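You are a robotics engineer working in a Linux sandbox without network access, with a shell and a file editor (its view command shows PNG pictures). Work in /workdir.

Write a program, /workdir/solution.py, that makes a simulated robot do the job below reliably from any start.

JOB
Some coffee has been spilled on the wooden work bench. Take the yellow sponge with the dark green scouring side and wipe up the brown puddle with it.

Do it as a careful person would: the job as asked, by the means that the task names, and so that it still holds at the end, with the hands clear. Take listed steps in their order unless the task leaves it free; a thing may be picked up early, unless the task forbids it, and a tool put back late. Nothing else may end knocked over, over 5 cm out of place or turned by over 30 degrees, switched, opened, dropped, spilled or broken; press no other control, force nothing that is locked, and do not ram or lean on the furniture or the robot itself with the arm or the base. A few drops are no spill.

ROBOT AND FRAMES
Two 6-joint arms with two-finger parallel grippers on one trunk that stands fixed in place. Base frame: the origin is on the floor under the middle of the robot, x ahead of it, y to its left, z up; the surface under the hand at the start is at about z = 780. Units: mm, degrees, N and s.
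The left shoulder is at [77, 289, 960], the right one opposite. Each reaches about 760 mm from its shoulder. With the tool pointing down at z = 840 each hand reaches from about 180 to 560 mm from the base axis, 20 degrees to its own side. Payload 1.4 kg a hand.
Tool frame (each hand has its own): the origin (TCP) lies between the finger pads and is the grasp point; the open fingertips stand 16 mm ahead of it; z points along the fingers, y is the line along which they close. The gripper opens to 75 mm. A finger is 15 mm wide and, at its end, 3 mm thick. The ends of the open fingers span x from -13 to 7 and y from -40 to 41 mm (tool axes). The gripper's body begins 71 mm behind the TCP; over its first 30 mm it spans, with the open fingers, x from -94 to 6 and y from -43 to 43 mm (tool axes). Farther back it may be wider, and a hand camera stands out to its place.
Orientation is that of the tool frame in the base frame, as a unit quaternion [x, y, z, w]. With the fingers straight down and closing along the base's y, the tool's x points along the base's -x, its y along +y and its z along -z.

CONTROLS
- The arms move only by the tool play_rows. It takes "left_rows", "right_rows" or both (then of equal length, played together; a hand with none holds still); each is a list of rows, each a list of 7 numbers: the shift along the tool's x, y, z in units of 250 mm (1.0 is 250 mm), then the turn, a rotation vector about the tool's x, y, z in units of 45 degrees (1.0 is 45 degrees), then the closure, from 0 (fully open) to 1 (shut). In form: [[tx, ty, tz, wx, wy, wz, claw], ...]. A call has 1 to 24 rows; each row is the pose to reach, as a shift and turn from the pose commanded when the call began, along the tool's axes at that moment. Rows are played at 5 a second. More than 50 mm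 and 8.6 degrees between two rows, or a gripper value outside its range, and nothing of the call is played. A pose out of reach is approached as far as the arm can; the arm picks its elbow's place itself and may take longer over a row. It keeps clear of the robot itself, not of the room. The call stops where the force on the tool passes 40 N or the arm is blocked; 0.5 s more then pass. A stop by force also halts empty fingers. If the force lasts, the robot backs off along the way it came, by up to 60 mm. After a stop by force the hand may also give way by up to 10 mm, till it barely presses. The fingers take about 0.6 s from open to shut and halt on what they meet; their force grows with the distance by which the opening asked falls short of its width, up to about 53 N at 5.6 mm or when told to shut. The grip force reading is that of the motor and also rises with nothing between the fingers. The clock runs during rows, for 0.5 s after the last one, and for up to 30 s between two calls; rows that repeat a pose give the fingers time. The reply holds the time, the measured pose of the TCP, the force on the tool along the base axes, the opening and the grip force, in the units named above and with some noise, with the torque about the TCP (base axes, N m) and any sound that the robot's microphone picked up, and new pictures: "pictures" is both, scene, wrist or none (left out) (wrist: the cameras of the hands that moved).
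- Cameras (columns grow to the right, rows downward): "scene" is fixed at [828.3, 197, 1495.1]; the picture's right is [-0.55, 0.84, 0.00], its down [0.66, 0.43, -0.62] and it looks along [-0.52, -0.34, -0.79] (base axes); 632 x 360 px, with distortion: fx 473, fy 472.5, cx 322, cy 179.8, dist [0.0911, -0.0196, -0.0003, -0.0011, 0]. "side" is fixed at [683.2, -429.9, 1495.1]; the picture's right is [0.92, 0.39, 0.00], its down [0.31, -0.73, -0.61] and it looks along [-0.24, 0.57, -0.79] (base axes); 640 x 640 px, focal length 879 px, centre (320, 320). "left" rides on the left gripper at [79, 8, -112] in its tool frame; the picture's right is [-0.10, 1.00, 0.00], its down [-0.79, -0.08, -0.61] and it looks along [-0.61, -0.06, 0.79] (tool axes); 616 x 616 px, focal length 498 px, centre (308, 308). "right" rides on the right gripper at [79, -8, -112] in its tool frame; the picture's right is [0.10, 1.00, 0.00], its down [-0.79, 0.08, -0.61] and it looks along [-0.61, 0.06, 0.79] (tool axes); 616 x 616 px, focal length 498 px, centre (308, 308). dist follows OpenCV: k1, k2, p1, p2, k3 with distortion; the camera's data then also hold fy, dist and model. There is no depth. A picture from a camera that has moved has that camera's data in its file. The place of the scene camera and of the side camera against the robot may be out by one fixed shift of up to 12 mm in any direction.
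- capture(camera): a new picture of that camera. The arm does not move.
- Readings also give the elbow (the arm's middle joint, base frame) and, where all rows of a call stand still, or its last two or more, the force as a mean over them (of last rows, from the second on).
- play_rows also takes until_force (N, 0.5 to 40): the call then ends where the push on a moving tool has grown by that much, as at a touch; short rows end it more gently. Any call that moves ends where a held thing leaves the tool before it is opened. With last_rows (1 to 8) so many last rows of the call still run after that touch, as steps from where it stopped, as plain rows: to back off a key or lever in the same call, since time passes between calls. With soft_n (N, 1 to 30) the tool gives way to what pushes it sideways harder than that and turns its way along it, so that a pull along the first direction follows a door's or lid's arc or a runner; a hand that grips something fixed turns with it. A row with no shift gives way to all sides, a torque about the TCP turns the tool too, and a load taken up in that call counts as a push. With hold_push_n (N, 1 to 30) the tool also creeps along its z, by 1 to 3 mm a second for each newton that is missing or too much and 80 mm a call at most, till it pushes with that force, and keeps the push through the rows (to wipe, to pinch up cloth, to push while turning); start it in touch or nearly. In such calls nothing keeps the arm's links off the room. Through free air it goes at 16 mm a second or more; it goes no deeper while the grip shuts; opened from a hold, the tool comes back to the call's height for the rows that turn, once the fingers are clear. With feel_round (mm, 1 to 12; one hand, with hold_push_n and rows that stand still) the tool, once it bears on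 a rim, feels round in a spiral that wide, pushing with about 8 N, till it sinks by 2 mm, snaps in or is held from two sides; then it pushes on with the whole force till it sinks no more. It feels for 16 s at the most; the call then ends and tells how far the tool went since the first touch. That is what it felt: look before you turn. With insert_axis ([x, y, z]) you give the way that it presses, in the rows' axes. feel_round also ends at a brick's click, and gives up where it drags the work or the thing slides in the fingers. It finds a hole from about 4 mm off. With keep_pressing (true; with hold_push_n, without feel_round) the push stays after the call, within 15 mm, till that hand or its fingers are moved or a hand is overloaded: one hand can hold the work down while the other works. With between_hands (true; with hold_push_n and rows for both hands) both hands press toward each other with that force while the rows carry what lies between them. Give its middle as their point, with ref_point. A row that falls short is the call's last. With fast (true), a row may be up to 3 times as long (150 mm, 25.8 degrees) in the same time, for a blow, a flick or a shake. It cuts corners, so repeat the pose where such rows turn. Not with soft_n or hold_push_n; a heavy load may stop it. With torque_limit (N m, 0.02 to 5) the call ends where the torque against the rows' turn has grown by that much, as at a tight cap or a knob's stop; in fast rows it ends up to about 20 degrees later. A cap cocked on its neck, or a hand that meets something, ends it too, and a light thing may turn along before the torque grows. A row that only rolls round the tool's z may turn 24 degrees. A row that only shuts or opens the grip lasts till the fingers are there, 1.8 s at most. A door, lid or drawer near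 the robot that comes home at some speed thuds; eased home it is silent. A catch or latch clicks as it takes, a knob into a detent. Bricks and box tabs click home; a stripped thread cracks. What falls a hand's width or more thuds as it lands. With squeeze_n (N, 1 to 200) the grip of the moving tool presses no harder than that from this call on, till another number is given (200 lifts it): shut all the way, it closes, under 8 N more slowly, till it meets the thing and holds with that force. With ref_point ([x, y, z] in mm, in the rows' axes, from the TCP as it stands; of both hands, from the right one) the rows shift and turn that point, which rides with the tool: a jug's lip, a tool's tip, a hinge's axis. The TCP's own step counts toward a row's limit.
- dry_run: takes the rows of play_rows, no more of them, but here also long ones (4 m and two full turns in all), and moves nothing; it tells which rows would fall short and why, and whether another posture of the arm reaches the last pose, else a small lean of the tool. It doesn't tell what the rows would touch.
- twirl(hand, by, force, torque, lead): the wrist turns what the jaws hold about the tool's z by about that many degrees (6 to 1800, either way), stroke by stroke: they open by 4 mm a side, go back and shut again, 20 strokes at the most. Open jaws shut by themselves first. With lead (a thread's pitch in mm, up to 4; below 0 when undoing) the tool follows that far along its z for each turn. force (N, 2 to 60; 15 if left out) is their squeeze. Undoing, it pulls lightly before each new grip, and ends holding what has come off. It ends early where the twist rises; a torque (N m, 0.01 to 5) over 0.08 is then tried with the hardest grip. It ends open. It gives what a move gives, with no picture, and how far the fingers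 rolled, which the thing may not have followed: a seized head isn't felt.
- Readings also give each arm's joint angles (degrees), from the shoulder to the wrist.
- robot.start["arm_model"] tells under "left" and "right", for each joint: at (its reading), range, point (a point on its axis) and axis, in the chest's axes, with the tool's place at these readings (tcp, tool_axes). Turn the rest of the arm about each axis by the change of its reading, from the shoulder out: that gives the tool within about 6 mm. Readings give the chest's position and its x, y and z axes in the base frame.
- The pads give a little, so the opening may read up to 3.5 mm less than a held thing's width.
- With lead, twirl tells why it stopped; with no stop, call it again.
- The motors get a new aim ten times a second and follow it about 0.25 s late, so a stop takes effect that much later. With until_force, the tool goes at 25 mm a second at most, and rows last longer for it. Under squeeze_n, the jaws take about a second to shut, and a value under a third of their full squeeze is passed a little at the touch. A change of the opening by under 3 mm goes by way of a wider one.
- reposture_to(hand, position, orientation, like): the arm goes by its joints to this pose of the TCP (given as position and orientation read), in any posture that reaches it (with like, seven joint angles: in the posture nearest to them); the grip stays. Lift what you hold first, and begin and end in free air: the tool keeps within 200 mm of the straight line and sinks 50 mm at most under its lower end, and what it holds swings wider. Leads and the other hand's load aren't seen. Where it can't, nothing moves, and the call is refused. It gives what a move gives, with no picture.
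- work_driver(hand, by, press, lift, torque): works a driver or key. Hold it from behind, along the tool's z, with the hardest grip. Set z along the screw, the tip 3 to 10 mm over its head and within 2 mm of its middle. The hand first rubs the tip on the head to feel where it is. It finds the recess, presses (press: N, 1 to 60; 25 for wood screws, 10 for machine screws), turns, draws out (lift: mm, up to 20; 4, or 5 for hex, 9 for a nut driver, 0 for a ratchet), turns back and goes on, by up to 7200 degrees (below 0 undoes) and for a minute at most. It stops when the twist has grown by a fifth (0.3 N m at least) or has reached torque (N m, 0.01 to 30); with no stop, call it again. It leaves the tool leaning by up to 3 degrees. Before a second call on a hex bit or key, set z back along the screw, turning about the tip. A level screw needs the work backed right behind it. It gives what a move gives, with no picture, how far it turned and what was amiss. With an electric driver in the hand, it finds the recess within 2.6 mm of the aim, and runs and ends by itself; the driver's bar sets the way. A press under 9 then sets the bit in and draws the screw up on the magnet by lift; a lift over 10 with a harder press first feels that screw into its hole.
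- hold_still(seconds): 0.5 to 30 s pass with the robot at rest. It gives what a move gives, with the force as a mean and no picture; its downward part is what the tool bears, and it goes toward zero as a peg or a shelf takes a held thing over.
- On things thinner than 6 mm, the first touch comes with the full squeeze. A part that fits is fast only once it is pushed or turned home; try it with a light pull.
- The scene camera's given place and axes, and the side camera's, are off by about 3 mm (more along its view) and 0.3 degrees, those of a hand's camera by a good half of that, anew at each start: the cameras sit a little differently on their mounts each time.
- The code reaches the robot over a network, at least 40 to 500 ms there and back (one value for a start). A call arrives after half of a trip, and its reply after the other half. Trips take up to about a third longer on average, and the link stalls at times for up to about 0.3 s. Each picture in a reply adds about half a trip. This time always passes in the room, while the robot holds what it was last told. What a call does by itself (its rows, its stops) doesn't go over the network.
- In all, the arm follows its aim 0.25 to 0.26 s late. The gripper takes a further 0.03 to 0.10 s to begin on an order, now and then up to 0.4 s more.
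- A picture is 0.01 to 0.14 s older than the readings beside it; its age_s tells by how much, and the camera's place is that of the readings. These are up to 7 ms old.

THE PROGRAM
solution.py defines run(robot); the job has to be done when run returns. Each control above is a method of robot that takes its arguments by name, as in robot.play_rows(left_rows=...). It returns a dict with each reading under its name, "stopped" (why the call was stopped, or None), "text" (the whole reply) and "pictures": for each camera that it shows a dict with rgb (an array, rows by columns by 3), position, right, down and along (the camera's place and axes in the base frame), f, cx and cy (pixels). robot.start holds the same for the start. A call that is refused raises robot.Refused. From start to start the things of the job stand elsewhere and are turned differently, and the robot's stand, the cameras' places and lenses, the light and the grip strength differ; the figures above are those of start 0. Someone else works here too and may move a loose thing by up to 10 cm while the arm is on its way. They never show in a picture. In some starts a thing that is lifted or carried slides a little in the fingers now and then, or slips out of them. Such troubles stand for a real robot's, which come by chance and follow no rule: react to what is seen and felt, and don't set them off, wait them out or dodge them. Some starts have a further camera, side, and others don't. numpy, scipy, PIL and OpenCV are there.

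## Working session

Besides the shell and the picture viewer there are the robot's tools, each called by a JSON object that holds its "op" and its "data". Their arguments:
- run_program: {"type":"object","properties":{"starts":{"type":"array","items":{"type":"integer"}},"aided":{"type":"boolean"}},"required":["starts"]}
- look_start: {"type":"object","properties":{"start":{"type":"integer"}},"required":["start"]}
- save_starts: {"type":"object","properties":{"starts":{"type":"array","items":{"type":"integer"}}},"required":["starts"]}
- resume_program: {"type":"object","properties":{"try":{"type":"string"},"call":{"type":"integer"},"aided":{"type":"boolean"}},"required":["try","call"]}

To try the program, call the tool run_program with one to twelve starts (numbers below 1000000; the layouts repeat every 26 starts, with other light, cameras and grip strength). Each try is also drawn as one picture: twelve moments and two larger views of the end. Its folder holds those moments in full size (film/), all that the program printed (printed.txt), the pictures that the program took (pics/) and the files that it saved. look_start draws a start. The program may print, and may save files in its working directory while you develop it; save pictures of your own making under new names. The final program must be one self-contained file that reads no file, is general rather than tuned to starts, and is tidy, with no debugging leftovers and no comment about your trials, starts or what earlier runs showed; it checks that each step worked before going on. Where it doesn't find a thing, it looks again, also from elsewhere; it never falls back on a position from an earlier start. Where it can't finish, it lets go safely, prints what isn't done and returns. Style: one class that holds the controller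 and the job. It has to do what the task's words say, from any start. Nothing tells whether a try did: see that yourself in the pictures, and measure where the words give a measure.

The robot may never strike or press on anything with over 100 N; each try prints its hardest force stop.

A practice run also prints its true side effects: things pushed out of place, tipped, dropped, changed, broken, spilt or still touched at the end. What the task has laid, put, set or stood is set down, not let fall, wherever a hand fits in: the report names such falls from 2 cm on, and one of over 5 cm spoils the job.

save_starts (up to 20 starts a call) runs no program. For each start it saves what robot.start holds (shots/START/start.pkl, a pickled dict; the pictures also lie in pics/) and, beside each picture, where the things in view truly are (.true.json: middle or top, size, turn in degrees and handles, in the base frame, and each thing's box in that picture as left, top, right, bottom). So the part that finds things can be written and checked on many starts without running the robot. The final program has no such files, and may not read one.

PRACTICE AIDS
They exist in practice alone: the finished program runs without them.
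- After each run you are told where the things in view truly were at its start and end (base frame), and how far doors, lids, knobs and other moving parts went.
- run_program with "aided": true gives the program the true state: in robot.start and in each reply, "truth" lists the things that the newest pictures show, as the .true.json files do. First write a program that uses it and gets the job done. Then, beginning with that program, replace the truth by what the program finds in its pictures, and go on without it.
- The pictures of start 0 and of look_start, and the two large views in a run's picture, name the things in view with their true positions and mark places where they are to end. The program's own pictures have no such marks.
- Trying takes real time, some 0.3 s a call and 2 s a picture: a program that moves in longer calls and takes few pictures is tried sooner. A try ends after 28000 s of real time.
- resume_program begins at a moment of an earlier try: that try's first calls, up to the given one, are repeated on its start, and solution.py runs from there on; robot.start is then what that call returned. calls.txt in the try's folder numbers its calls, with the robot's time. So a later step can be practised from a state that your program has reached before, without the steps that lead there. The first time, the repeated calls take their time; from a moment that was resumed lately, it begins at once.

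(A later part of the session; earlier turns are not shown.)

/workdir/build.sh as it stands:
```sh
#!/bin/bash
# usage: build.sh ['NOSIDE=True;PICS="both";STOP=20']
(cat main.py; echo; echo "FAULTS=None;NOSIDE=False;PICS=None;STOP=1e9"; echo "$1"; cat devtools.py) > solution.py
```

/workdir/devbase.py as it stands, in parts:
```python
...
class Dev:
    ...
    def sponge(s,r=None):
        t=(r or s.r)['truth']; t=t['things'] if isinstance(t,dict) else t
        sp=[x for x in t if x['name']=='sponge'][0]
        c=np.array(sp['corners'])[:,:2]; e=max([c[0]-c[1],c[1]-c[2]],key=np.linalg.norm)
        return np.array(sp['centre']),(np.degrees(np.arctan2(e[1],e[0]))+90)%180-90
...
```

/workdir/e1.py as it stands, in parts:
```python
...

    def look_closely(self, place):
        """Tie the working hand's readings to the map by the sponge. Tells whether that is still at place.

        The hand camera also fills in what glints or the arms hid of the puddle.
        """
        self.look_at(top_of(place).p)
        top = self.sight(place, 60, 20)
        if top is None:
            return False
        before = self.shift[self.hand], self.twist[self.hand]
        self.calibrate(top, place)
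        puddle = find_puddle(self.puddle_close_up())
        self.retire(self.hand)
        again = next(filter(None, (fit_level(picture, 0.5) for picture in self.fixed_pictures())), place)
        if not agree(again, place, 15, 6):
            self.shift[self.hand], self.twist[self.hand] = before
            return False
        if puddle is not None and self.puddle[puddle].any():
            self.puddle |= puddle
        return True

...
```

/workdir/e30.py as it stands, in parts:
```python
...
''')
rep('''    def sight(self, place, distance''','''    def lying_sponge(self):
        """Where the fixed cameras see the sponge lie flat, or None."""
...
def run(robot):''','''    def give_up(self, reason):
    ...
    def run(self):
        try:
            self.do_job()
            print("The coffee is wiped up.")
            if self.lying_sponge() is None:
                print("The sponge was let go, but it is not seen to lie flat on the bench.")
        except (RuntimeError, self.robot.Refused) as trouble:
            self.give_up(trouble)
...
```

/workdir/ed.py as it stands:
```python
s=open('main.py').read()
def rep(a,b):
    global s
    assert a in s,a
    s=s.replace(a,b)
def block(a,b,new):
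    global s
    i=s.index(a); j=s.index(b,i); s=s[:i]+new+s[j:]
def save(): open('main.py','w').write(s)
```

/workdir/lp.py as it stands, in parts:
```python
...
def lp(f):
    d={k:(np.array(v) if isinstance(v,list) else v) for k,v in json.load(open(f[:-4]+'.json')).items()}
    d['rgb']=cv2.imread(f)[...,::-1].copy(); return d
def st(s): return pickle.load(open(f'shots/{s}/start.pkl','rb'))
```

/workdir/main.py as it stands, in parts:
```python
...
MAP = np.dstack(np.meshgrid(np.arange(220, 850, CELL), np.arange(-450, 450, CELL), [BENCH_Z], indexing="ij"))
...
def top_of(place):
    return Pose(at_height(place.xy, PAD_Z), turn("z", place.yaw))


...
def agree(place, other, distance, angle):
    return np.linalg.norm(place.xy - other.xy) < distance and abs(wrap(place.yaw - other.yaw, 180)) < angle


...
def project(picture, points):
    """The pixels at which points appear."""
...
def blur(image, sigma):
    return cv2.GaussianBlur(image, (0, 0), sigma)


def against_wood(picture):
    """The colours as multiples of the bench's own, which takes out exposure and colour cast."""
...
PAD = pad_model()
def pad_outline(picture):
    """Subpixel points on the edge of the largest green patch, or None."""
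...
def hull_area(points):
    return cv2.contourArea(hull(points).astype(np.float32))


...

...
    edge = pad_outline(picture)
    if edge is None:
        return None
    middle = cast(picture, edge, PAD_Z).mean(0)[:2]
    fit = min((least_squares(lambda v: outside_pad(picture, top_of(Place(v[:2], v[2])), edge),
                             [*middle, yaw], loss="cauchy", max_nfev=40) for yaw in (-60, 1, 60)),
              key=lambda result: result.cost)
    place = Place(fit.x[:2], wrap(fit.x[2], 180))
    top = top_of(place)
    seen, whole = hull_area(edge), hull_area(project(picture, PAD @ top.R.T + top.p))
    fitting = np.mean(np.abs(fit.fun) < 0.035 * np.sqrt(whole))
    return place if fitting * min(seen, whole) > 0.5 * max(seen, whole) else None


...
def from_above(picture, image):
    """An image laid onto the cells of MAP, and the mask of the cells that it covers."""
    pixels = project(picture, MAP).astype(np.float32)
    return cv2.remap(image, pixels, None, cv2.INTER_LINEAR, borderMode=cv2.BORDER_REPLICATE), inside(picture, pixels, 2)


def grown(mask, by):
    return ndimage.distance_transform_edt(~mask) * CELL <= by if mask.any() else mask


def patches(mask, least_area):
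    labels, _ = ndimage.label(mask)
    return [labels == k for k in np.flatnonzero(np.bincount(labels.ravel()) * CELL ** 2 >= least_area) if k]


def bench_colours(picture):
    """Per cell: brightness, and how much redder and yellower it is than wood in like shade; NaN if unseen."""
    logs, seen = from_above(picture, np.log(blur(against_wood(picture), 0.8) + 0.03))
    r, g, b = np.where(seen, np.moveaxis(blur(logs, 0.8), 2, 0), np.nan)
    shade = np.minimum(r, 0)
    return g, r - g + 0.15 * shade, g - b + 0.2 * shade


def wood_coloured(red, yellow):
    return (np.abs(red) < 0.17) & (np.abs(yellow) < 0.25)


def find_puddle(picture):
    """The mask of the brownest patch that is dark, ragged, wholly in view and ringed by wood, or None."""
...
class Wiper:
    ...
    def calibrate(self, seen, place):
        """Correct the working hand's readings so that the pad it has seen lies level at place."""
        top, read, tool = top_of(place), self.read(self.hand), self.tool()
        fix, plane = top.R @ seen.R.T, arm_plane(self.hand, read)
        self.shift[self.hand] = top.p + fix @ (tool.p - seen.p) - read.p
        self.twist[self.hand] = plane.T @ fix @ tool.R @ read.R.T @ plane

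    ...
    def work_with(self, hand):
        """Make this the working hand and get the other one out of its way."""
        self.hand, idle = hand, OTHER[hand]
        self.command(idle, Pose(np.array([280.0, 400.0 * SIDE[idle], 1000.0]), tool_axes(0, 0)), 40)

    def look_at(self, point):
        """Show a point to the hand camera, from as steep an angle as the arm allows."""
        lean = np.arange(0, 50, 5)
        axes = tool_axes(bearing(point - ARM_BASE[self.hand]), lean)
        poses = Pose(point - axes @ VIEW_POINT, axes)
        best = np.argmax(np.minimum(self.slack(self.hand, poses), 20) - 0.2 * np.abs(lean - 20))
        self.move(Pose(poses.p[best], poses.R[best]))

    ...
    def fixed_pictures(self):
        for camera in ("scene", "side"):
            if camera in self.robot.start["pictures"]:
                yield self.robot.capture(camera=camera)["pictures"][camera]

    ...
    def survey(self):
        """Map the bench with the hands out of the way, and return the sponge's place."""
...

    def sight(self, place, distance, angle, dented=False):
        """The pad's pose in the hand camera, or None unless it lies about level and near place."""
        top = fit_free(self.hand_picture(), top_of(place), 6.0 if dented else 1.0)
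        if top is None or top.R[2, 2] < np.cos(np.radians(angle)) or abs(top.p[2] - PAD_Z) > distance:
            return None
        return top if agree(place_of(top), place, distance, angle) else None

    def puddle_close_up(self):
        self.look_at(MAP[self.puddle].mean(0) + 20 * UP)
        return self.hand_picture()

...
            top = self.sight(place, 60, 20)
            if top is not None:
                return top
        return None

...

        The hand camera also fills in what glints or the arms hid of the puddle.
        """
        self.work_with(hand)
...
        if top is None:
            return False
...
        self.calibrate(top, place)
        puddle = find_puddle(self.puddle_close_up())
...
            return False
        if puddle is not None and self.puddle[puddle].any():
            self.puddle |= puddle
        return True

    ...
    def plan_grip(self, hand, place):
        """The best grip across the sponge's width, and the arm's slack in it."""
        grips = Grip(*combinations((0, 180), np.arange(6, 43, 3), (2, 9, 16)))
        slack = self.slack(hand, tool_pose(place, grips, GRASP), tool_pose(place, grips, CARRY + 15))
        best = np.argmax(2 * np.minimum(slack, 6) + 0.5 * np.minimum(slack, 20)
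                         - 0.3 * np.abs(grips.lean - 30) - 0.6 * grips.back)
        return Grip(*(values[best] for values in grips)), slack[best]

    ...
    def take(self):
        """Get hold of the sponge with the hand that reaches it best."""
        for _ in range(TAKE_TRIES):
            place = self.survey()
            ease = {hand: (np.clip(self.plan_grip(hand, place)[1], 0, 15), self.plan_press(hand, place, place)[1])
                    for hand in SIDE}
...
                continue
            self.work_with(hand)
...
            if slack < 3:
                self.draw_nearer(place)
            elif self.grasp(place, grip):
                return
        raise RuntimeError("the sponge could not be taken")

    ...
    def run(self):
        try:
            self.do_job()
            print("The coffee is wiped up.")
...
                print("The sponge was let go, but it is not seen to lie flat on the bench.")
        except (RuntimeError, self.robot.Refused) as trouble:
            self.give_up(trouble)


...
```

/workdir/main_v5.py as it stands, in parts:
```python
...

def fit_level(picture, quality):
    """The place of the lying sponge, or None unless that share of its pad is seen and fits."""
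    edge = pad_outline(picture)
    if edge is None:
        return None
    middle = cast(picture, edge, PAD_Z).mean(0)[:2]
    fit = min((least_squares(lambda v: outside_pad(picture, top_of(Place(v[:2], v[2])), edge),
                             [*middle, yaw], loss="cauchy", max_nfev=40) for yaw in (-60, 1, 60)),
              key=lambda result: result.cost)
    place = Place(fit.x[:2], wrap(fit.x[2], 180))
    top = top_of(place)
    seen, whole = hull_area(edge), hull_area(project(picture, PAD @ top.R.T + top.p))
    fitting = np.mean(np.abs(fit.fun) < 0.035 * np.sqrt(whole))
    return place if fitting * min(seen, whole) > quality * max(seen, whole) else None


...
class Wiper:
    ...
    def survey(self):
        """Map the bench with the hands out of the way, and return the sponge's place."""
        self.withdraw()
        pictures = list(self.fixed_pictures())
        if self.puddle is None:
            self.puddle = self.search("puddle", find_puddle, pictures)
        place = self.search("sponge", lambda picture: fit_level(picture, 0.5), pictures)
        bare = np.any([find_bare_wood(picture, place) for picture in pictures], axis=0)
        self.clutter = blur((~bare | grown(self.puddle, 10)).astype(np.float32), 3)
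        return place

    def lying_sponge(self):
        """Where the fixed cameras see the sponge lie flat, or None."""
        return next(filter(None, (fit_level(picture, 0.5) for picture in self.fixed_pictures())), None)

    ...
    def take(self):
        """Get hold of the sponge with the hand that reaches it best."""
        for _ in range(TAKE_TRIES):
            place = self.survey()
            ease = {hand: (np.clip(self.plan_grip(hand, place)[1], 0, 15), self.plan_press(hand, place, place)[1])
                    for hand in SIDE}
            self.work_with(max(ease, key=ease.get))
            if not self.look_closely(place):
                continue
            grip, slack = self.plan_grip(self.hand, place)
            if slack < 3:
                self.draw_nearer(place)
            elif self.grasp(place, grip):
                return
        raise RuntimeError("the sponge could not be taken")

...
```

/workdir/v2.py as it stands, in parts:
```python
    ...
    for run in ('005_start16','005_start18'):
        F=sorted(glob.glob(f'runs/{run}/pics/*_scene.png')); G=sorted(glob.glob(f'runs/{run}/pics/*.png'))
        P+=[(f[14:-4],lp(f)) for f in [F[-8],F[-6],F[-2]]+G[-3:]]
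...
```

```bash
cd /workdir && cat > e34.py <<'EOF'
from ed import *
block('''    def lying_sponge(self):''','''    def sight(self''','')
block('''    def look_closely(self, place):''','''        if puddle is not None and self.puddle[puddle].any():''','''    def sponge_close_up(self, place):
        """The pad's pose in the hand camera, tried from several sides, or None if it is not near place."""
        for aside in ([0, 0, 0], [-15, 20, 10], [-15, -20, 10]):
            self.look_at(top_of(place).p + aside)
            top = self.sight(place, 60, 20)
            if top is not None:
                return top
        return None

    def look_closely(self, hand, place):
        """Tie a hand's readings to the map by the sponge. Tells whether that is still at place.

        The hand camera also fills in what glints or the arms hid of the puddle.
        """
        self.work_with(hand)
        top = self.sponge_close_up(place)
        if top is None:
            return False
        before = self.shift[hand], self.twist[hand]
        self.calibrate(top, place)
        puddle = find_puddle(self.puddle_close_up())
        if not agree(self.survey(), place, 15, 6):
            self.shift[hand], self.twist[hand] = before
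            return False
''')
rep('''            self.work_with(max(ease, key=ease.get))
            if not self.look_closely(place):
                continue
            grip, slack = self.plan_grip(self.hand, place)
''','''            hand = max(ease, key=ease.get)
            if not self.look_closely(hand, place):
                continue
            self.work_with(hand)
            grip, slack = self.plan_grip(hand, place)
''')
rep('''            if self.lying_sponge() is None:
''','''            if not any(fit_level(picture) for picture in self.fixed_pictures()):
''')
rep('''def fit_level(picture, quality):
    """The place of the lying sponge, or None unless that share of its pad is seen and fits."""''','''def fit_level(picture):
    """The place of the lying sponge, or None unless most of its pad is seen and fits."""''')
rep("> quality * max(seen, whole)","> 0.5 * max(seen, whole)")
rep('lambda picture: fit_level(picture, 0.5)','fit_level')
save()
EOF
python e34.py && grep -n "fit_level\|lying_sponge" main.py; cat t5.py; cat lp.py; ./build.sh; python -c "
import random
random.seed(11)
for k in range(4): print([random.randrange(100,999999) for _ in range(20)])"
```

```text
246:def fit_level(picture):
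540:        place = self.search("sponge", fit_level, pictures)
831:            if not any(fit_level(picture) for picture in self.fixed_pictures()):
from main import *
from lp import *
from multiprocessing import Pool
import sys
def f(s):
    d=st(s); out=[]
    for c in ('scene','side'):
        p=d['pictures'][c]; m=find_puddle(p); pl=fit_level(p,0.8); pl5=fit_level(p,0.5)
        im=from_above(p,p['rgb'])[0][...,::-1].copy()
        if m is not None:
            cs,_=cv2.findContours(grown(m,4).astype(np.uint8),cv2.RETR_EXTERNAL,cv2.CHAIN_APPROX_NONE); cv2.drawContours(im,cs,-1,(0,255,0),1)
        im=im[30:170,125:285][::-1,::-1].copy(); cv2.putText(im,f'{s}',(3,14),0,0.5,(255,255,255) if m is not None else (0,0,255),2)
        out.append((None if m is None else (int(m.sum()*4),*MAP[m].mean(0)[:2].round()),(pl is not None)+(pl5 is not None),im))
    return out
cv2.setNumThreads(1)
R=Pool(4).map(f,range(100))
for s,r in enumerate(R):
    a,b=r[0][0],r[1][0]
    if a is None or b is None or abs(a[0]-b[0])>0.15*a[0] or r[0][1]<2: print(s,a,b,r[0][1],r[1][1])
for k,c in enumerate(('scene','side')):
    cv2.imwrite(f'pics/{sys.argv[1]}_{c}.png',np.vstack([np.hstack([r[k][2] for r in R[i:i+10]]) for i in range(0,100,10)]))
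import json,cv2,numpy as np,pickle
def lp(f):
    d={k:(np.array(v) if isinstance(v,list) else v) for k,v in json.load(open(f[:-4]+'.json')).items()}
    d['rgb']=cv2.imread(f)[...,::-1].copy(); return d
def st(s): return pickle.load(open(f'shots/{s}/start.pkl','rb'))
[474454, 907896, 587063, 898585, 969205, 819266, 488369, 473880, 532610, 896680, 616017, 199226, 193730, 843050, 536875, 498973, 660579, 643882, 831596, 195317]
[98795, 468386, 318239, 148782, 95174, 564961, 849073, 933731, 727222, 665371, 44014, 624460, 415503, 475099, 685787, 774909, 645564, 681748, 165244, 653497]
[15829, 872202, 554147, 66333, 62543, 37484, 199547, 922390, 253795, 628845, 31643, 816005, 486570, 342243, 462030, 619765, 883448, 204909, 544441, 245095]
[671494, 308540, 524150, 4916, 694728, 89217, 479645, 686709, 291774, 426638, 578146, 977042, 881129, 87345, 742292, 266432, 330692, 794910, 240922, 537898]
```

{"op": "run_program", "data": {"starts": [493209], "aided": true}}

```text
start 493209: the program ran to its end; ended at 212 s after 162 calls; force stops 0; side effects: none; picture: runs/034_start493209/film.png
truly, at the start (base frame, mm): sponge middle [711.0, -147.0, 796.0]; sanding block middle [575.0, -155.0, 795.0], turned -28.0 degrees; printed cover middle [600.0, -280.0, 787.0], turned -98.0 degrees; printed bracket middle [575.0, -405.0, 793.0], turned -75.0 degrees; build plate middle [624.0, 168.0, 783.0], turned -90.0 degrees; printed bracket middle [660.0, -450.0, 793.0], turned -35.0 degrees; support offcut middle [560.0, -545.0, 784.0], turned 20.0 degrees
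truly, at the end (base frame, mm): sponge middle [621.0, -62.0, 796.0]; sanding block middle [575.0, -155.0, 795.0], turned -28.0 degrees; printed cover middle [600.0, -280.0, 787.0], turned -98.0 degrees; printed bracket middle [575.0, -405.0, 793.0], turned -75.0 degrees; build plate middle [624.0, 168.0, 783.0], turned -90.0 degrees; printed bracket middle [660.0, -450.0, 793.0], turned -35.0 degrees
truly, parts that move: charger start button slides from 0 (shut) to 2 (open) mm: -0 at the start, -0 to -0 on the way, -0 at the end; charger mode dial turns from 0 (shut) to 180 (open) degrees: 0 at the start, 0 to 0 on the way, 0 at the end; bench scale tare button slides from 0 (shut) to 2 (open) mm: -0 at the start, -0 to -0 on the way, -0 at the end
The coffee is wiped up.
work_withr look_closely=True work_withr draw_nearer work_withr look_closely=True work_withr draw_nearer work_withr look_closely=True work_withr grasp=True wipe=True carry_home=True coffee_left=False lift_off coffee_left=False bench_is_clean=True | calls 162 t 210.9
```

```bash
cd /workdir && cp main.py solution.py && cp main.py main_v6.py
```

```text
(no output)
```

{"op": "save_starts", "data": {"starts": [474454,907896,587063,898585,969205,819266,488369,473880,532610,896680,616017,199226,193730,843050,536875,498973,660579,643882,831596,195317]}}

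```text
shots/474454: start.pkl, pics/000_scene.true.json, pics/000_right.true.json, pics/000_left.true.json, pics/000_side.true.json
shots/907896: start.pkl, pics/000_scene.true.json, pics/000_right.true.json, pics/000_left.true.json, pics/000_side.true.json
shots/587063: start.pkl, pics/000_scene.true.json, pics/000_right.true.json, pics/000_left.true.json, pics/000_side.true.json
shots/898585: start.pkl, pics/000_scene.true.json, pics/000_right.true.json, pics/000_left.true.json, pics/000_side.true.json
shots/969205: start.pkl, pics/000_scene.true.json, pics/000_right.true.json, pics/000_left.true.json, pics/000_side.true.json
shots/819266: start.pkl, pics/000_scene.true.json, pics/000_right.true.json, pics/000_left.true.json, pics/000_side.true.json
shots/488369: start.pkl, pics/000_scene.true.json, pics/000_right.true.json, pics/000_left.true.json, pics/000_side.true.json
shots/473880: start.pkl, pics/000_scene.true.json, pics/000_right.true.json, pics/000_left.true.json, pics/000_side.true.json
shots/532610: start.pkl, pics/000_scene.true.json, pics/000_right.true.json, pics/000_left.true.json, pics/000_side.true.json
shots/896680: start.pkl, pics/000_scene.true.json, pics/000_right.true.json, pics/000_left.true.json, pics/000_side.true.json
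shots/616017: start.pkl, pics/000_scene.true.json, pics/000_right.true.json, pics/000_left.true.json, pics/000_side.true.json
shots/199226: start.pkl, pics/000_scene.true.json, pics/000_right.true.json, pics/000_left.true.json, pics/000_side.true.json
shots/193730: start.pkl, pics/000_scene.true.json, pics/000_right.true.json, pics/000_left.true.json, pics/000_side.true.json
shots/843050: start.pkl, pics/000_scene.true.json, pics/000_right.true.json, pics/000_left.true.json, pics/000_side.true.json
shots/536875: start.pkl, pics/000_scene.true.json, pics/000_right.true.json, pics/000_left.true.json, pics/000_side.true.json
shots/498973: start.pkl, pics/000_scene.true.json, pics/000_right.true.json, pics/000_left.true.json, pics/000_side.true.json
shots/660579: start.pkl, pics/000_scene.true.json, pics/000_right.true.json, pics/000_left.true.json, pics/000_side.true.json
shots/643882: start.pkl, pics/000_scene.true.json, pics/000_right.true.json, pics/000_left.true.json, pics/000_side.true.json
shots/831596: start.pkl, pics/000_scene.true.json, pics/000_right.true.json, pics/000_left.true.json, pics/000_side.true.json
shots/195317: start.pkl, pics/000_scene.true.json, pics/000_right.true.json, pics/000_left.true.json, pics/000_side.true.json
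```

{"op": "save_starts", "data": {"starts": [98795,468386,318239,148782,95174,564961,849073,933731,727222,665371,44014,624460,415503,475099,685787,774909,645564,681748,165244,653497]}}

```text
shots/98795: start.pkl, pics/000_scene.true.json, pics/000_right.true.json, pics/000_left.true.json, pics/000_side.true.json
shots/468386: start.pkl, pics/000_scene.true.json, pics/000_right.true.json, pics/000_left.true.json, pics/000_side.true.json
shots/318239: start.pkl, pics/000_scene.true.json, pics/000_right.true.json, pics/000_left.true.json, pics/000_side.true.json
shots/148782: start.pkl, pics/000_scene.true.json, pics/000_right.true.json, pics/000_left.true.json, pics/000_side.true.json
shots/95174: start.pkl, pics/000_scene.true.json, pics/000_right.true.json, pics/000_left.true.json, pics/000_side.true.json
shots/564961: start.pkl, pics/000_scene.true.json, pics/000_right.true.json, pics/000_left.true.json, pics/000_side.true.json
shots/849073: start.pkl, pics/000_scene.true.json, pics/000_right.true.json, pics/000_left.true.json, pics/000_side.true.json
shots/933731: start.pkl, pics/000_scene.true.json, pics/000_right.true.json, pics/000_left.true.json, pics/000_side.true.json
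shots/727222: start.pkl, pics/000_scene.true.json, pics/000_right.true.json, pics/000_left.true.json, pics/000_side.true.json
shots/665371: start.pkl, pics/000_scene.true.json, pics/000_right.true.json, pics/000_left.true.json, pics/000_side.true.json
shots/44014: start.pkl, pics/000_scene.true.json, pics/000_right.true.json, pics/000_left.true.json, pics/000_side.true.json
shots/624460: start.pkl, pics/000_scene.true.json, pics/000_right.true.json, pics/000_left.true.json, pics/000_side.true.json
shots/415503: start.pkl, pics/000_scene.true.json, pics/000_right.true.json, pics/000_left.true.json, pics/000_side.true.json
shots/475099: start.pkl, pics/000_scene.true.json, pics/000_right.true.json, pics/000_left.true.json, pics/000_side.true.json
shots/685787: start.pkl, pics/000_scene.true.json, pics/000_right.true.json, pics/000_left.true.json, pics/000_side.true.json
shots/774909: start.pkl, pics/000_scene.true.json, pics/000_right.true.json, pics/000_left.true.json, pics/000_side.true.json
shots/645564: start.pkl, pics/000_scene.true.json, pics/000_right.true.json, pics/000_left.true.json, pics/000_side.true.json
shots/681748: start.pkl, pics/000_scene.true.json, pics/000_right.true.json, pics/000_left.true.json, pics/000_side.true.json
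shots/165244: start.pkl, pics/000_scene.true.json, pics/000_right.true.json, pics/000_left.true.json, pics/000_side.true.json
shots/653497: start.pkl, pics/000_scene.true.json, pics/000_right.true.json, pics/000_left.true.json, pics/000_side.true.json
```

{"op": "save_starts", "data": {"starts": [15829,872202,554147,66333,62543,37484,199547,922390,253795,628845,31643,816005,486570,342243,462030,619765,883448,204909,544441,245095]}}

```text
shots/15829: start.pkl, pics/000_scene.true.json, pics/000_right.true.json, pics/000_left.true.json, pics/000_side.true.json
shots/872202: start.pkl, pics/000_scene.true.json, pics/000_right.true.json, pics/000_left.true.json, pics/000_side.true.json
shots/554147: start.pkl, pics/000_scene.true.json, pics/000_right.true.json, pics/000_left.true.json, pics/000_side.true.json
shots/66333: start.pkl, pics/000_scene.true.json, pics/000_right.true.json, pics/000_left.true.json, pics/000_side.true.json
shots/62543: start.pkl, pics/000_scene.true.json, pics/000_right.true.json, pics/000_left.true.json, pics/000_side.true.json
shots/37484: start.pkl, pics/000_scene.true.json, pics/000_right.true.json, pics/000_left.true.json, pics/000_side.true.json
shots/199547: start.pkl, pics/000_scene.true.json, pics/000_right.true.json, pics/000_left.true.json, pics/000_side.true.json
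shots/922390: start.pkl, pics/000_scene.true.json, pics/000_right.true.json, pics/000_left.true.json, pics/000_side.true.json
shots/253795: start.pkl, pics/000_scene.true.json, pics/000_right.true.json, pics/000_left.true.json, pics/000_side.true.json
shots/628845: start.pkl, pics/000_scene.true.json, pics/000_right.true.json, pics/000_left.true.json, pics/000_side.true.json
shots/31643: start.pkl, pics/000_scene.true.json, pics/000_right.true.json, pics/000_left.true.json, pics/000_side.true.json
shots/816005: start.pkl, pics/000_scene.true.json, pics/000_right.true.json, pics/000_left.true.json, pics/000_side.true.json
shots/486570: start.pkl, pics/000_scene.true.json, pics/000_right.true.json, pics/000_left.true.json, pics/000_side.true.json
shots/342243: start.pkl, pics/000_scene.true.json, pics/000_right.true.json, pics/000_left.true.json, pics/000_side.true.json
shots/462030: start.pkl, pics/000_scene.true.json, pics/000_right.true.json, pics/000_left.true.json, pics/000_side.true.json
shots/619765: start.pkl, pics/000_scene.true.json, pics/000_right.true.json, pics/000_left.true.json, pics/000_side.true.json
shots/883448: start.pkl, pics/000_scene.true.json, pics/000_right.true.json, pics/000_left.true.json, pics/000_side.true.json
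shots/204909: start.pkl, pics/000_scene.true.json, pics/000_right.true.json, pics/000_left.true.json, pics/000_side.true.json
shots/544441: start.pkl, pics/000_scene.true.json, pics/000_right.true.json, pics/000_left.true.json, pics/000_side.true.json
shots/245095: start.pkl, pics/000_scene.true.json, pics/000_right.true.json, pics/000_left.true.json, pics/000_side.true.json
```

{"op": "save_starts", "data": {"starts": [671494,308540,524150,4916,694728,89217,479645,686709,291774,426638,578146,977042,881129,87345,742292,266432,330692,794910,240922,537898]}}

```text
shots/671494: start.pkl, pics/000_scene.true.json, pics/000_right.true.json, pics/000_left.true.json, pics/000_side.true.json
shots/308540: start.pkl, pics/000_scene.true.json, pics/000_right.true.json, pics/000_left.true.json, pics/000_side.true.json
shots/524150: start.pkl, pics/000_scene.true.json, pics/000_right.true.json, pics/000_left.true.json, pics/000_side.true.json
shots/4916: start.pkl, pics/000_scene.true.json, pics/000_right.true.json, pics/000_left.true.json, pics/000_side.true.json
shots/694728: start.pkl, pics/000_scene.true.json, pics/000_right.true.json, pics/000_left.true.json, pics/000_side.true.json
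shots/89217: start.pkl, pics/000_scene.true.json, pics/000_right.true.json, pics/000_left.true.json, pics/000_side.true.json
shots/479645: start.pkl, pics/000_scene.true.json, pics/000_right.true.json, pics/000_left.true.json, pics/000_side.true.json
shots/686709: start.pkl, pics/000_scene.true.json, pics/000_right.true.json, pics/000_left.true.json, pics/000_side.true.json
shots/291774: start.pkl, pics/000_scene.true.json, pics/000_right.true.json, pics/000_left.true.json, pics/000_side.true.json
shots/426638: start.pkl, pics/000_scene.true.json, pics/000_right.true.json, pics/000_left.true.json, pics/000_side.true.json
shots/578146: start.pkl, pics/000_scene.true.json, pics/000_right.true.json, pics/000_left.true.json, pics/000_side.true.json
shots/977042: start.pkl, pics/000_scene.true.json, pics/000_right.true.json, pics/000_left.true.json, pics/000_side.true.json
shots/881129: start.pkl, pics/000_scene.true.json, pics/000_right.true.json, pics/000_left.true.json, pics/000_side.true.json
shots/87345: start.pkl, pics/000_scene.true.json, pics/000_right.true.json, pics/000_left.true.json, pics/000_side.true.json
shots/742292: start.pkl, pics/000_scene.true.json, pics/000_right.true.json, pics/000_left.true.json, pics/000_side.true.json
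shots/266432: start.pkl, pics/000_scene.true.json, pics/000_right.true.json, pics/000_left.true.json, pics/000_side.true.json
shots/330692: start.pkl, pics/000_scene.true.json, pics/000_right.true.json, pics/000_left.true.json, pics/000_side.true.json
shots/794910: start.pkl, pics/000_scene.true.json, pics/000_right.true.json, pics/000_left.true.json, pics/000_side.true.json
shots/240922: start.pkl, pics/000_scene.true.json, pics/000_right.true.json, pics/000_left.true.json, pics/000_side.true.json
shots/537898: start.pkl, pics/000_scene.true.json, pics/000_right.true.json, pics/000_left.true.json, pics/000_side.true.json
```

```bash
cd /workdir && cat > t11.py <<'EOF'
from main import *
from lp import *
from multiprocessing import Pool
import sys,os,json,types
def f(s):
    d=st(s); out={}; T={}
    for c in d['pictures']:
        t=json.load(open(f'shots/{s}/pics/000_{c}.true.json')); t=t if isinstance(t,list) else t.get('things',t)
        T.update({x['name']:np.array(x['centre'][:2]) for x in t})
    for c in ('scene','side'):
        if c not in d['pictures']: continue
        p=d['pictures'][c]; m=find_puddle(p); pl=fit_level(p)
        out[c]=(None if m is None else (int(m.sum()*4),*(MAP[m].mean(0)[:2]-T['sanding block']-[-120,105]).round().astype(int).tolist()), None if pl is None else round(float(np.linalg.norm(pl.xy-T['sponge']))))
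    return out
cv2.setNumThreads(1)
S=sorted(s for s in map(int,os.listdir('shots')) if s>=100)
R=Pool(4).map(f,S)
print(len(S),'without side',sum('side' not in r for r in R))
for s,r in zip(S,R):
    if any(a is None or b is None or b>22 or not 3900<a[0]<5600 or np.hypot(*a[1:])>22 for a,b in r.values()): print(s,s%26,r)
print(np.percentile([r['scene'][1] for r in R if r['scene'][1] is not None],[50,90,100]))
EOF
python t11.py
```

```text
80 without side 0
62543 13 {'scene': ((3868, 1, 0), 6), 'side': ((4300, -8, -2), 13)}
195317 5 {'scene': ((2604, 13, 7), None), 'side': ((4496, 3, -3), 4)}
199226 14 {'scene': ((4556, 5, 2), 3), 'side': (None, 4)}
330692 24 {'scene': ((4304, 0, 0), 5), 'side': (None, 1)}
426638 4 {'scene': ((2256, -5, -3), 6), 'side': ((4616, 1, -10), 14)}
537898 10 {'scene': ((4512, 0, -8), 10), 'side': ((3896, 7, -3), 3)}
616017 25 {'scene': ((4600, 9, 3), 6), 'side': ((1868, -7, -2), 6)}
660579 23 {'scene': ((3888, -3, -7), 8), 'side': ((4488, -1, 3), 4)}
831596 12 {'scene': ((4488, -4, -5), 9), 'side': ((2048, 109, -125), 1)}
[ 7.  11.2 19. ]
```

```bash
cd /workdir && cat > t12.py <<'EOF'
from main import *
from lp import *
import sys
ims=[]
for a in sys.argv[2:]:
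    s,c=a.split(':'); p=st(s)['pictures'][c]; m=find_puddle(p)
    im=from_above(p,p['rgb'])[0][...,::-1].copy()
    if m is not None:
        cs,_=cv2.findContours(grown(m,4).astype(np.uint8),cv2.RETR_EXTERNAL,cv2.CHAIN_APPROX_NONE); cv2.drawContours(im,cs,-1,(0,255,0),1)
    im=cv2.resize(im[30:230,110:310][::-1,::-1],(360,360)); raw=cv2.resize(p['rgb'][...,::-1],(560,360))
    im=np.hstack([raw,im]); cv2.putText(im,a,(3,20),0,0.7,(0,255,255),2); ims.append(im)
cv2.imwrite(sys.argv[1],np.vstack([np.hstack(ims[i:i+2]) for i in range(0,len(ims),2)]))
EOF
python t12.py pics/v7.png 195317:scene 426638:scene 831596:side 616017:side 199226:side 330692:side
```

```text
(no output)
```

View /workdir/pics/v7.png

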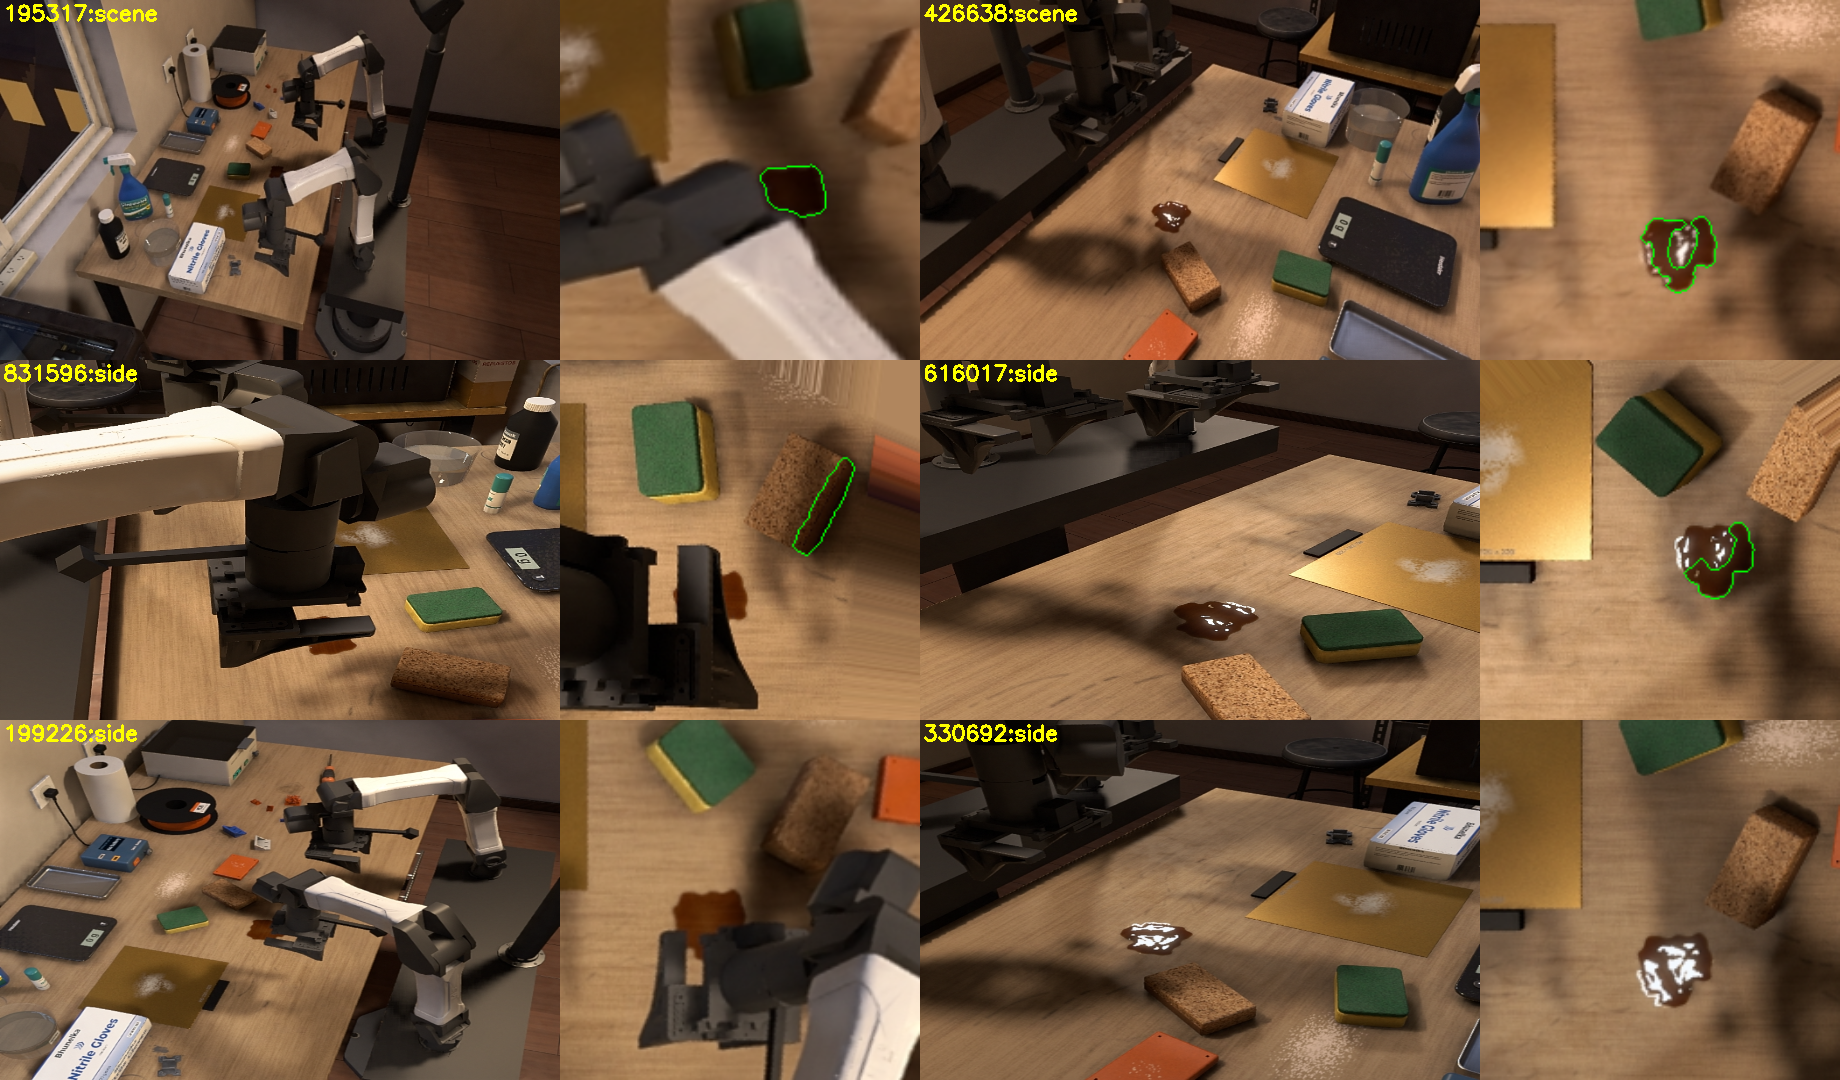

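```bash
cd /workdir && cat > t13.py <<'EOF'
from main import *
from lp import *
from multiprocessing import Pool
import sys,os,json,glob,pickle
def spot(s):
    T={}
    for c in ('scene','side','left','right'):
        t=json.load(open(f'shots/{s%26}/pics/000_{c}.true.json')); t=t if isinstance(t,list) else t.get('things',t)
        T.update({x['name']:np.array(x['centre'][:2]) for x in t})
    return T['sanding block']+[-120,105]
def f(a):
    name,s,kind=a; picture=lp(name)
    light, red, yellow = bench_colours(picture)
    border, wood = grown(np.isnan(light), 4), wood_coloured(red, yellow); out=[]
    for patch in patches(ndimage.binary_closing(red > 0.2, iterations=2), 1200):
        _, (l, w), _ = cv2.minAreaRect(np.argwhere(patch).astype(np.float32))
        out.append([np.linalg.norm(MAP[patch].mean(0)[:2]-spot(s)),patch.sum()*4,patch.sum()/((l+1)*(w+1)),wood[grown(patch, 16) & ~grown(patch, 6)].mean(),border[patch].any(),np.median(light[patch]),np.median(red[patch]),np.median(yellow[patch]),2*min(l,w),min(l,w)/max(l,w)])
    m=find_puddle(picture)
    return name,kind,out,None if m is None else (float(np.linalg.norm(MAP[m].mean(0)[:2]-spot(s))),int(m.sum()*4))
A=[(f'shots/{s}/pics/000_{c}.png',int(s),c) for s in os.listdir('shots') for c in ('scene','side','left','right')]
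for r in glob.glob('runs/0*'):
    n=int(r[5:8])
    if n not in (12,17,24,26,32): continue
    s=int(r.split('start')[1]); H=sorted(x for x in glob.glob(r+'/pics/*.png') if ('left' in x or 'right' in x) and '/000_' not in x)
    A+=[(H[1],s,'close'),(H[-1],s,'after'),(H[0],s,'other')]
cv2.setNumThreads(1)
pickle.dump(Pool(4).map(f,A),open('pud.pkl','wb'))
EOF
cat > t14.py <<'EOF'
import pickle,numpy as np,collections
np.set_printoptions(precision=2,suppress=True,linewidth=200)
R=pickle.load(open('pud.pkl','rb'))
C=collections.Counter((k,'none' if m is None else 'true' if m[0]<50 else 'FALSE') for n,k,o,m in R); print(sorted(C.items()))
print([(n,m) for n,k,o,m in R if (m and m[0]>=50) or (k=='close' and (not m or m[1]<3800))])
print('dist area fill ring border light red yellow width aspect')
for ks in (('scene','side'),('close',)):
    T=np.array([p for n,k,o,m in R if k in ks and m and m[0]<50 for p in o if p[0]<50 and p[1]>=1800]); print(ks,len(T)); print(np.percentile(T,[0,2,50,98,100],axis=0))
print('near misses')
for n,k,o,m in R:
    for p in o:
        if p[0]>=50 and p[2]<0.88 and p[3]>0.55 and not p[4] and p[5]<-0.55 and p[6]>0.235: print(n[:26],k,np.array(p))
EOF
time python t13.py && python t14.py | cut -c1-700 | head -60
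```

```text
[(('after', 'FALSE'), 2), (('after', 'none'), 53), (('after', 'true'), 1), (('close', 'FALSE'), 2), (('close', 'none'), 8), (('close', 'true'), 46), (('left', 'none'), 78), (('left', 'true'), 102), (('other', 'none'), 55), (('other', 'true'), 1), (('right', 'none'), 25), (('right', 'true'), 155), (('scene', 'none'), 1), (('scene', 'true'), 179), (('side', 'FALSE'), 1), (('side', 'none'), 4), (('side', 'true'), 175)]
[('shots/831596/pics/000_side.png', (165.85408731046664, 2048)), ('runs/012_start63/pics/007_right.png', None), ('runs/012_start53/pics/007_left.png', None), ('runs/012_start61/pics/007_left.png', None), ('runs/026_start9326/pics/008_right.png', (19.069090240691647, 3352)), ('runs/024_start74/pics/008_right.png', (13.737025716832763, 2576)), ('runs/012_start59/pics/008_right.png', None), ('runs/012_start55/pics/009_right.png', None), ('runs/012_start58/pics/007_right.png', None), ('runs/032_start349187/pics/008_right.png', (14.524113882837486, 3500)), ('runs/012_start62/pics/007_left.png', None), ('runs/026_start3298/pics/008_right.png', (14.030894244888197, 2928)), ('runs/032_start309804/pi
dist area fill ring border light red yellow width aspect
('scene', 'side') 354
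[[   0.53 1868.      0.38    0.65    0.     -2.19    0.27   -0.27   43.84    0.53]
 [   1.55 3815.36    0.67    0.9     0.     -1.96    0.35    0.37   69.86    0.89]
 [   7.38 4550.      0.73    1.      0.     -1.15    0.44    1.14   76.24    0.98]
 [  17.07 4791.04    0.75    1.      0.     -0.95    0.5     1.37   78.16    1.  ]
 [  20.92 4892.      0.78    1.      0.     -0.88    0.54    1.43   79.06    1.  ]]
('close',) 46
[[   0.21 2576.      0.49    0.77    0.     -1.59    0.27   -0.35   64.93    0.85]
 [   1.13 2763.2     0.51    0.83    0.     -1.56    0.29   -0.34   66.64    0.93]
 [  14.05 4576.      0.73    1.      0.     -1.38    0.38    0.05   76.12    0.96]
 [  42.96 6007.6     0.75    1.      0.     -1.06    0.45    1.3    87.19    0.99]
 [  43.21 6076.      0.75    1.      0.     -1.06    0.45    1.32   88.42    1.  ]]
near misses
shots/969205/pics/000_righ right [ 177.4  1388.      0.63    0.91    0.     -2.01    0.26    0.28   17.42    0.16]
shots/245095/pics/000_righ right [ 187.87 1368.      0.62    0.98    0.     -1.99    0.28    0.27   16.99    0.15]
shots/54/pics/000_side.png side [ 165.07 1532.      0.68    0.98    0.     -1.97    0.25    0.25   18.03    0.16]
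shots/54/pics/000_right.pn right [ 179.58 1232.      0.58    0.97    0.     -1.89    0.24    0.25   15.21    0.12]
shots/93/pics/000_right.pn right [ 172.52 1496.      0.66    0.94    0.     -1.95    0.28    0.28   19.55    0.19]
shots/42/pics/000_side.png side [ 156.5  2344.      0.64    0.99    0.     -1.73    0.26    0.28   29.61    0.26]
shots/81/pics/000_right.pn right [ 183.19 1232.      0.62    0.93    0.     -1.86    0.27    0.3    16.23    0.15]
shots/831596/pics/000_side side [ 165.85 2048.      0.78    0.99    0.     -1.74    0.27    0.34   21.52    0.2 ]
shots/831596/pics/000_righ right [ 174.96 1296.      0.67    0.97    0.     -2.01    0.27    0.21   15.78    0.15]
shots/80/pics/000_right.pn right [ 177.34 1480.      0.61    0.95    0.     -1.98    0.26    0.26   17.82    0.15]
shots/97/pics/000_right.pn right [ 201.88 1224.      0.62    0.93    0.     -2.06    0.31    0.2    23.26    0.31]
shots/653497/pics/000_righ right [ 205.56 1256.      0.5     0.78    0.     -1.81    0.29    0.26   26.07    0.3 ]
shots/686709/pics/000_left left [  51.28 1480.      0.7     0.64    0.     -1.57    0.38    0.77   33.48    0.58]
shots/67/pics/000_right.pn right [ 190.74 1668.      0.64    0.99    0.     -2.1     0.27    0.21   19.29    0.16]
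shots/308540/pics/000_righ right [ 180.86 1380.      0.7     0.92    0.     -1.98    0.27    0.28   17.03    0.17]
shots/96/pics/000_side.png side [ 160.13 2768.      0.72    0.94    0.     -1.68    0.27    0.38   30.96    0.27]
shots/544441/pics/000_righ right [ 247.93 3012.      0.87    0.67    0.     -0.62    0.55    0.58   37.34    0.43]
shots/95174/pics/000_right right [  50.16 1924.      0.71    0.63    0.     -1.98    0.38   -0.3    34.61    0.48]
shots/45/pics/000_side.png side [ 138.54 1800.      0.76    0.9     0.     -1.62    0.24    0.35   29.52    0.4 ]
shots/50/pics/000_right.pn right [ 183.69 1456.      0.68    0.96    0.     -1.94    0.26    0.25   17.19    0.16]
shots/38/pics/000_right.pn right [ 175.93 1508.      0.65    0.93    0.     -1.96    0.26    0.28   18.11    0.16]
shots/694728/pics/000_side side [ 189.41 1448.      0.62    0.82    0.     -1.5     0.28    0.45   26.83    0.34]
shots/28/pics/000_right.pn right [ 185.26 1708.      0.62    0.93    0.     -2.      0.29    0.27   22.36    0.2 ]
shots/28/pics/000_right.pn right [ 273.21 9420.      0.85    0.99    0.     -0.95    0.48    0.36   95.42    0.86]
shots/82/pics/000_right.pn right [ 262.21 6556.      0.88    0.73    0.     -0.76    0.52    0.43   81.87    0.94]
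runs/017_start66/pics/121_ after [ 552.83 3552.      0.77    0.58    0.     -1.15    0.55    0.83   54.      0.68]
runs/032_start309804/pics/ close [ 550.54 3952.      0.81    0.69    0.     -1.14    0.56    0.87   56.      0.68]
runs/032_start309804/pics/ after [ 549.07 4212.      0.8     0.8     0.     -1.16    0.57    0.89   58.      0.67]
runs/032_start283937/pics/ close [ 497.29 6480.      0.79    0.58    0.     -1.18    0.55    0.86   58.      0.43]
runs/032_start283937/pics/ after [ 500.16 7040.      0.76    0.59    0.     -1.23    0.56    0.86   58.      0.38]
runs/032_start335712/pics/ close [ 503.31 5304.      0.82    0.79    0.     -1.2     0.56    0.94   54.      0.47]
runs/032_start335712/pics/ after [ 502.54 5520.      0.82    0.83    0.     -1.23    0.57    0.92   56.      0.49]
real	0m40.325s
user	1m8.460s
sys	0m9.493s
```

```bash
cd /workdir && cat > t15.py <<'EOF'
from main import *
from lp import *
import os,json
def spot(s):
    T={}
    for c in ('scene','side','left','right'):
        t=json.load(open(f'shots/{s%26}/pics/000_{c}.true.json')); t=t if isinstance(t,list) else t.get('things',t)
        T.update({x['name']:np.array(x['centre'][:2]) for x in t})
    return T['sanding block']+[-120,105]
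E=[]
for s in map(int,os.listdir('shots')):
    for c in ('scene','side'):
        p=np.array(json.load(open(f'shots/{s}/pics/000_{c}.json'))['position']); E.append(np.degrees(np.arctan2(p[2]-780,np.linalg.norm(p[:2]-spot(s)))))
print('elevation',np.percentile(E,[0,2,50,100]))
p=st(195317)['pictures']['scene']; e=pad_outline(p); print(p['rgb'].shape,p['f'],p['position'],None if e is None else (len(e),hull_area(e)))
pl=fit_level(st(195317)['pictures']['side']); top=top_of(pl); px=project(p,PAD@top.R.T+top.p); print(hull_area(px))
u,v=px.mean(0).astype(int); r,g,b=cv2.split(blur(against_wood(p),1.0)); G=(g - r) / (g + r + 0.02) + 0.25 * (g - b) / (g + b + 0.02)
np.set_printoptions(precision=2,linewidth=200,suppress=True); print(G[v-6:v+7:2,u-12:u+13:3]); print(p['rgb'][v,u-9:u+10:3].tolist())
import pickle; print([n for n,k,o,m in pickle.load(open('pud.pkl','rb')) if k=='scene' and m is None])
EOF
python t15.py
```

```text
elevation [34.56454417 37.92706582 48.3413705  63.91245588]
(360, 632, 3) 473.0 [ 113.6 1204.9 2015.4] None
307.0703200271819
[[ 0.01  0.    0.   -0.    0.   -0.   -0.   -0.   -0.01]
 [ 0.02  0.04  0.04  0.03  0.02  0.01  0.    0.01 -0.  ]
 [ 0.07  0.16  0.16  0.14  0.11  0.09  0.06  0.05  0.01]
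 [ 0.15  0.28  0.3   0.3   0.3   0.29  0.3   0.27  0.03]
 [ 0.21  0.32  0.34  0.34  0.35  0.35  0.36  0.33  0.06]
 [ 0.26  0.35  0.35  0.35  0.38  0.35  0.33  0.29  0.05]
 [ 0.28  0.33  0.33  0.34  0.36  0.33  0.32  0.27  0.04]]
[[44, 59, 40], [41, 58, 38], [35, 49, 30], [29, 41, 25], [23, 32, 19], [16, 24, 12], [15, 21, 11]]
['shots/55/pics/000_scene.png']
```

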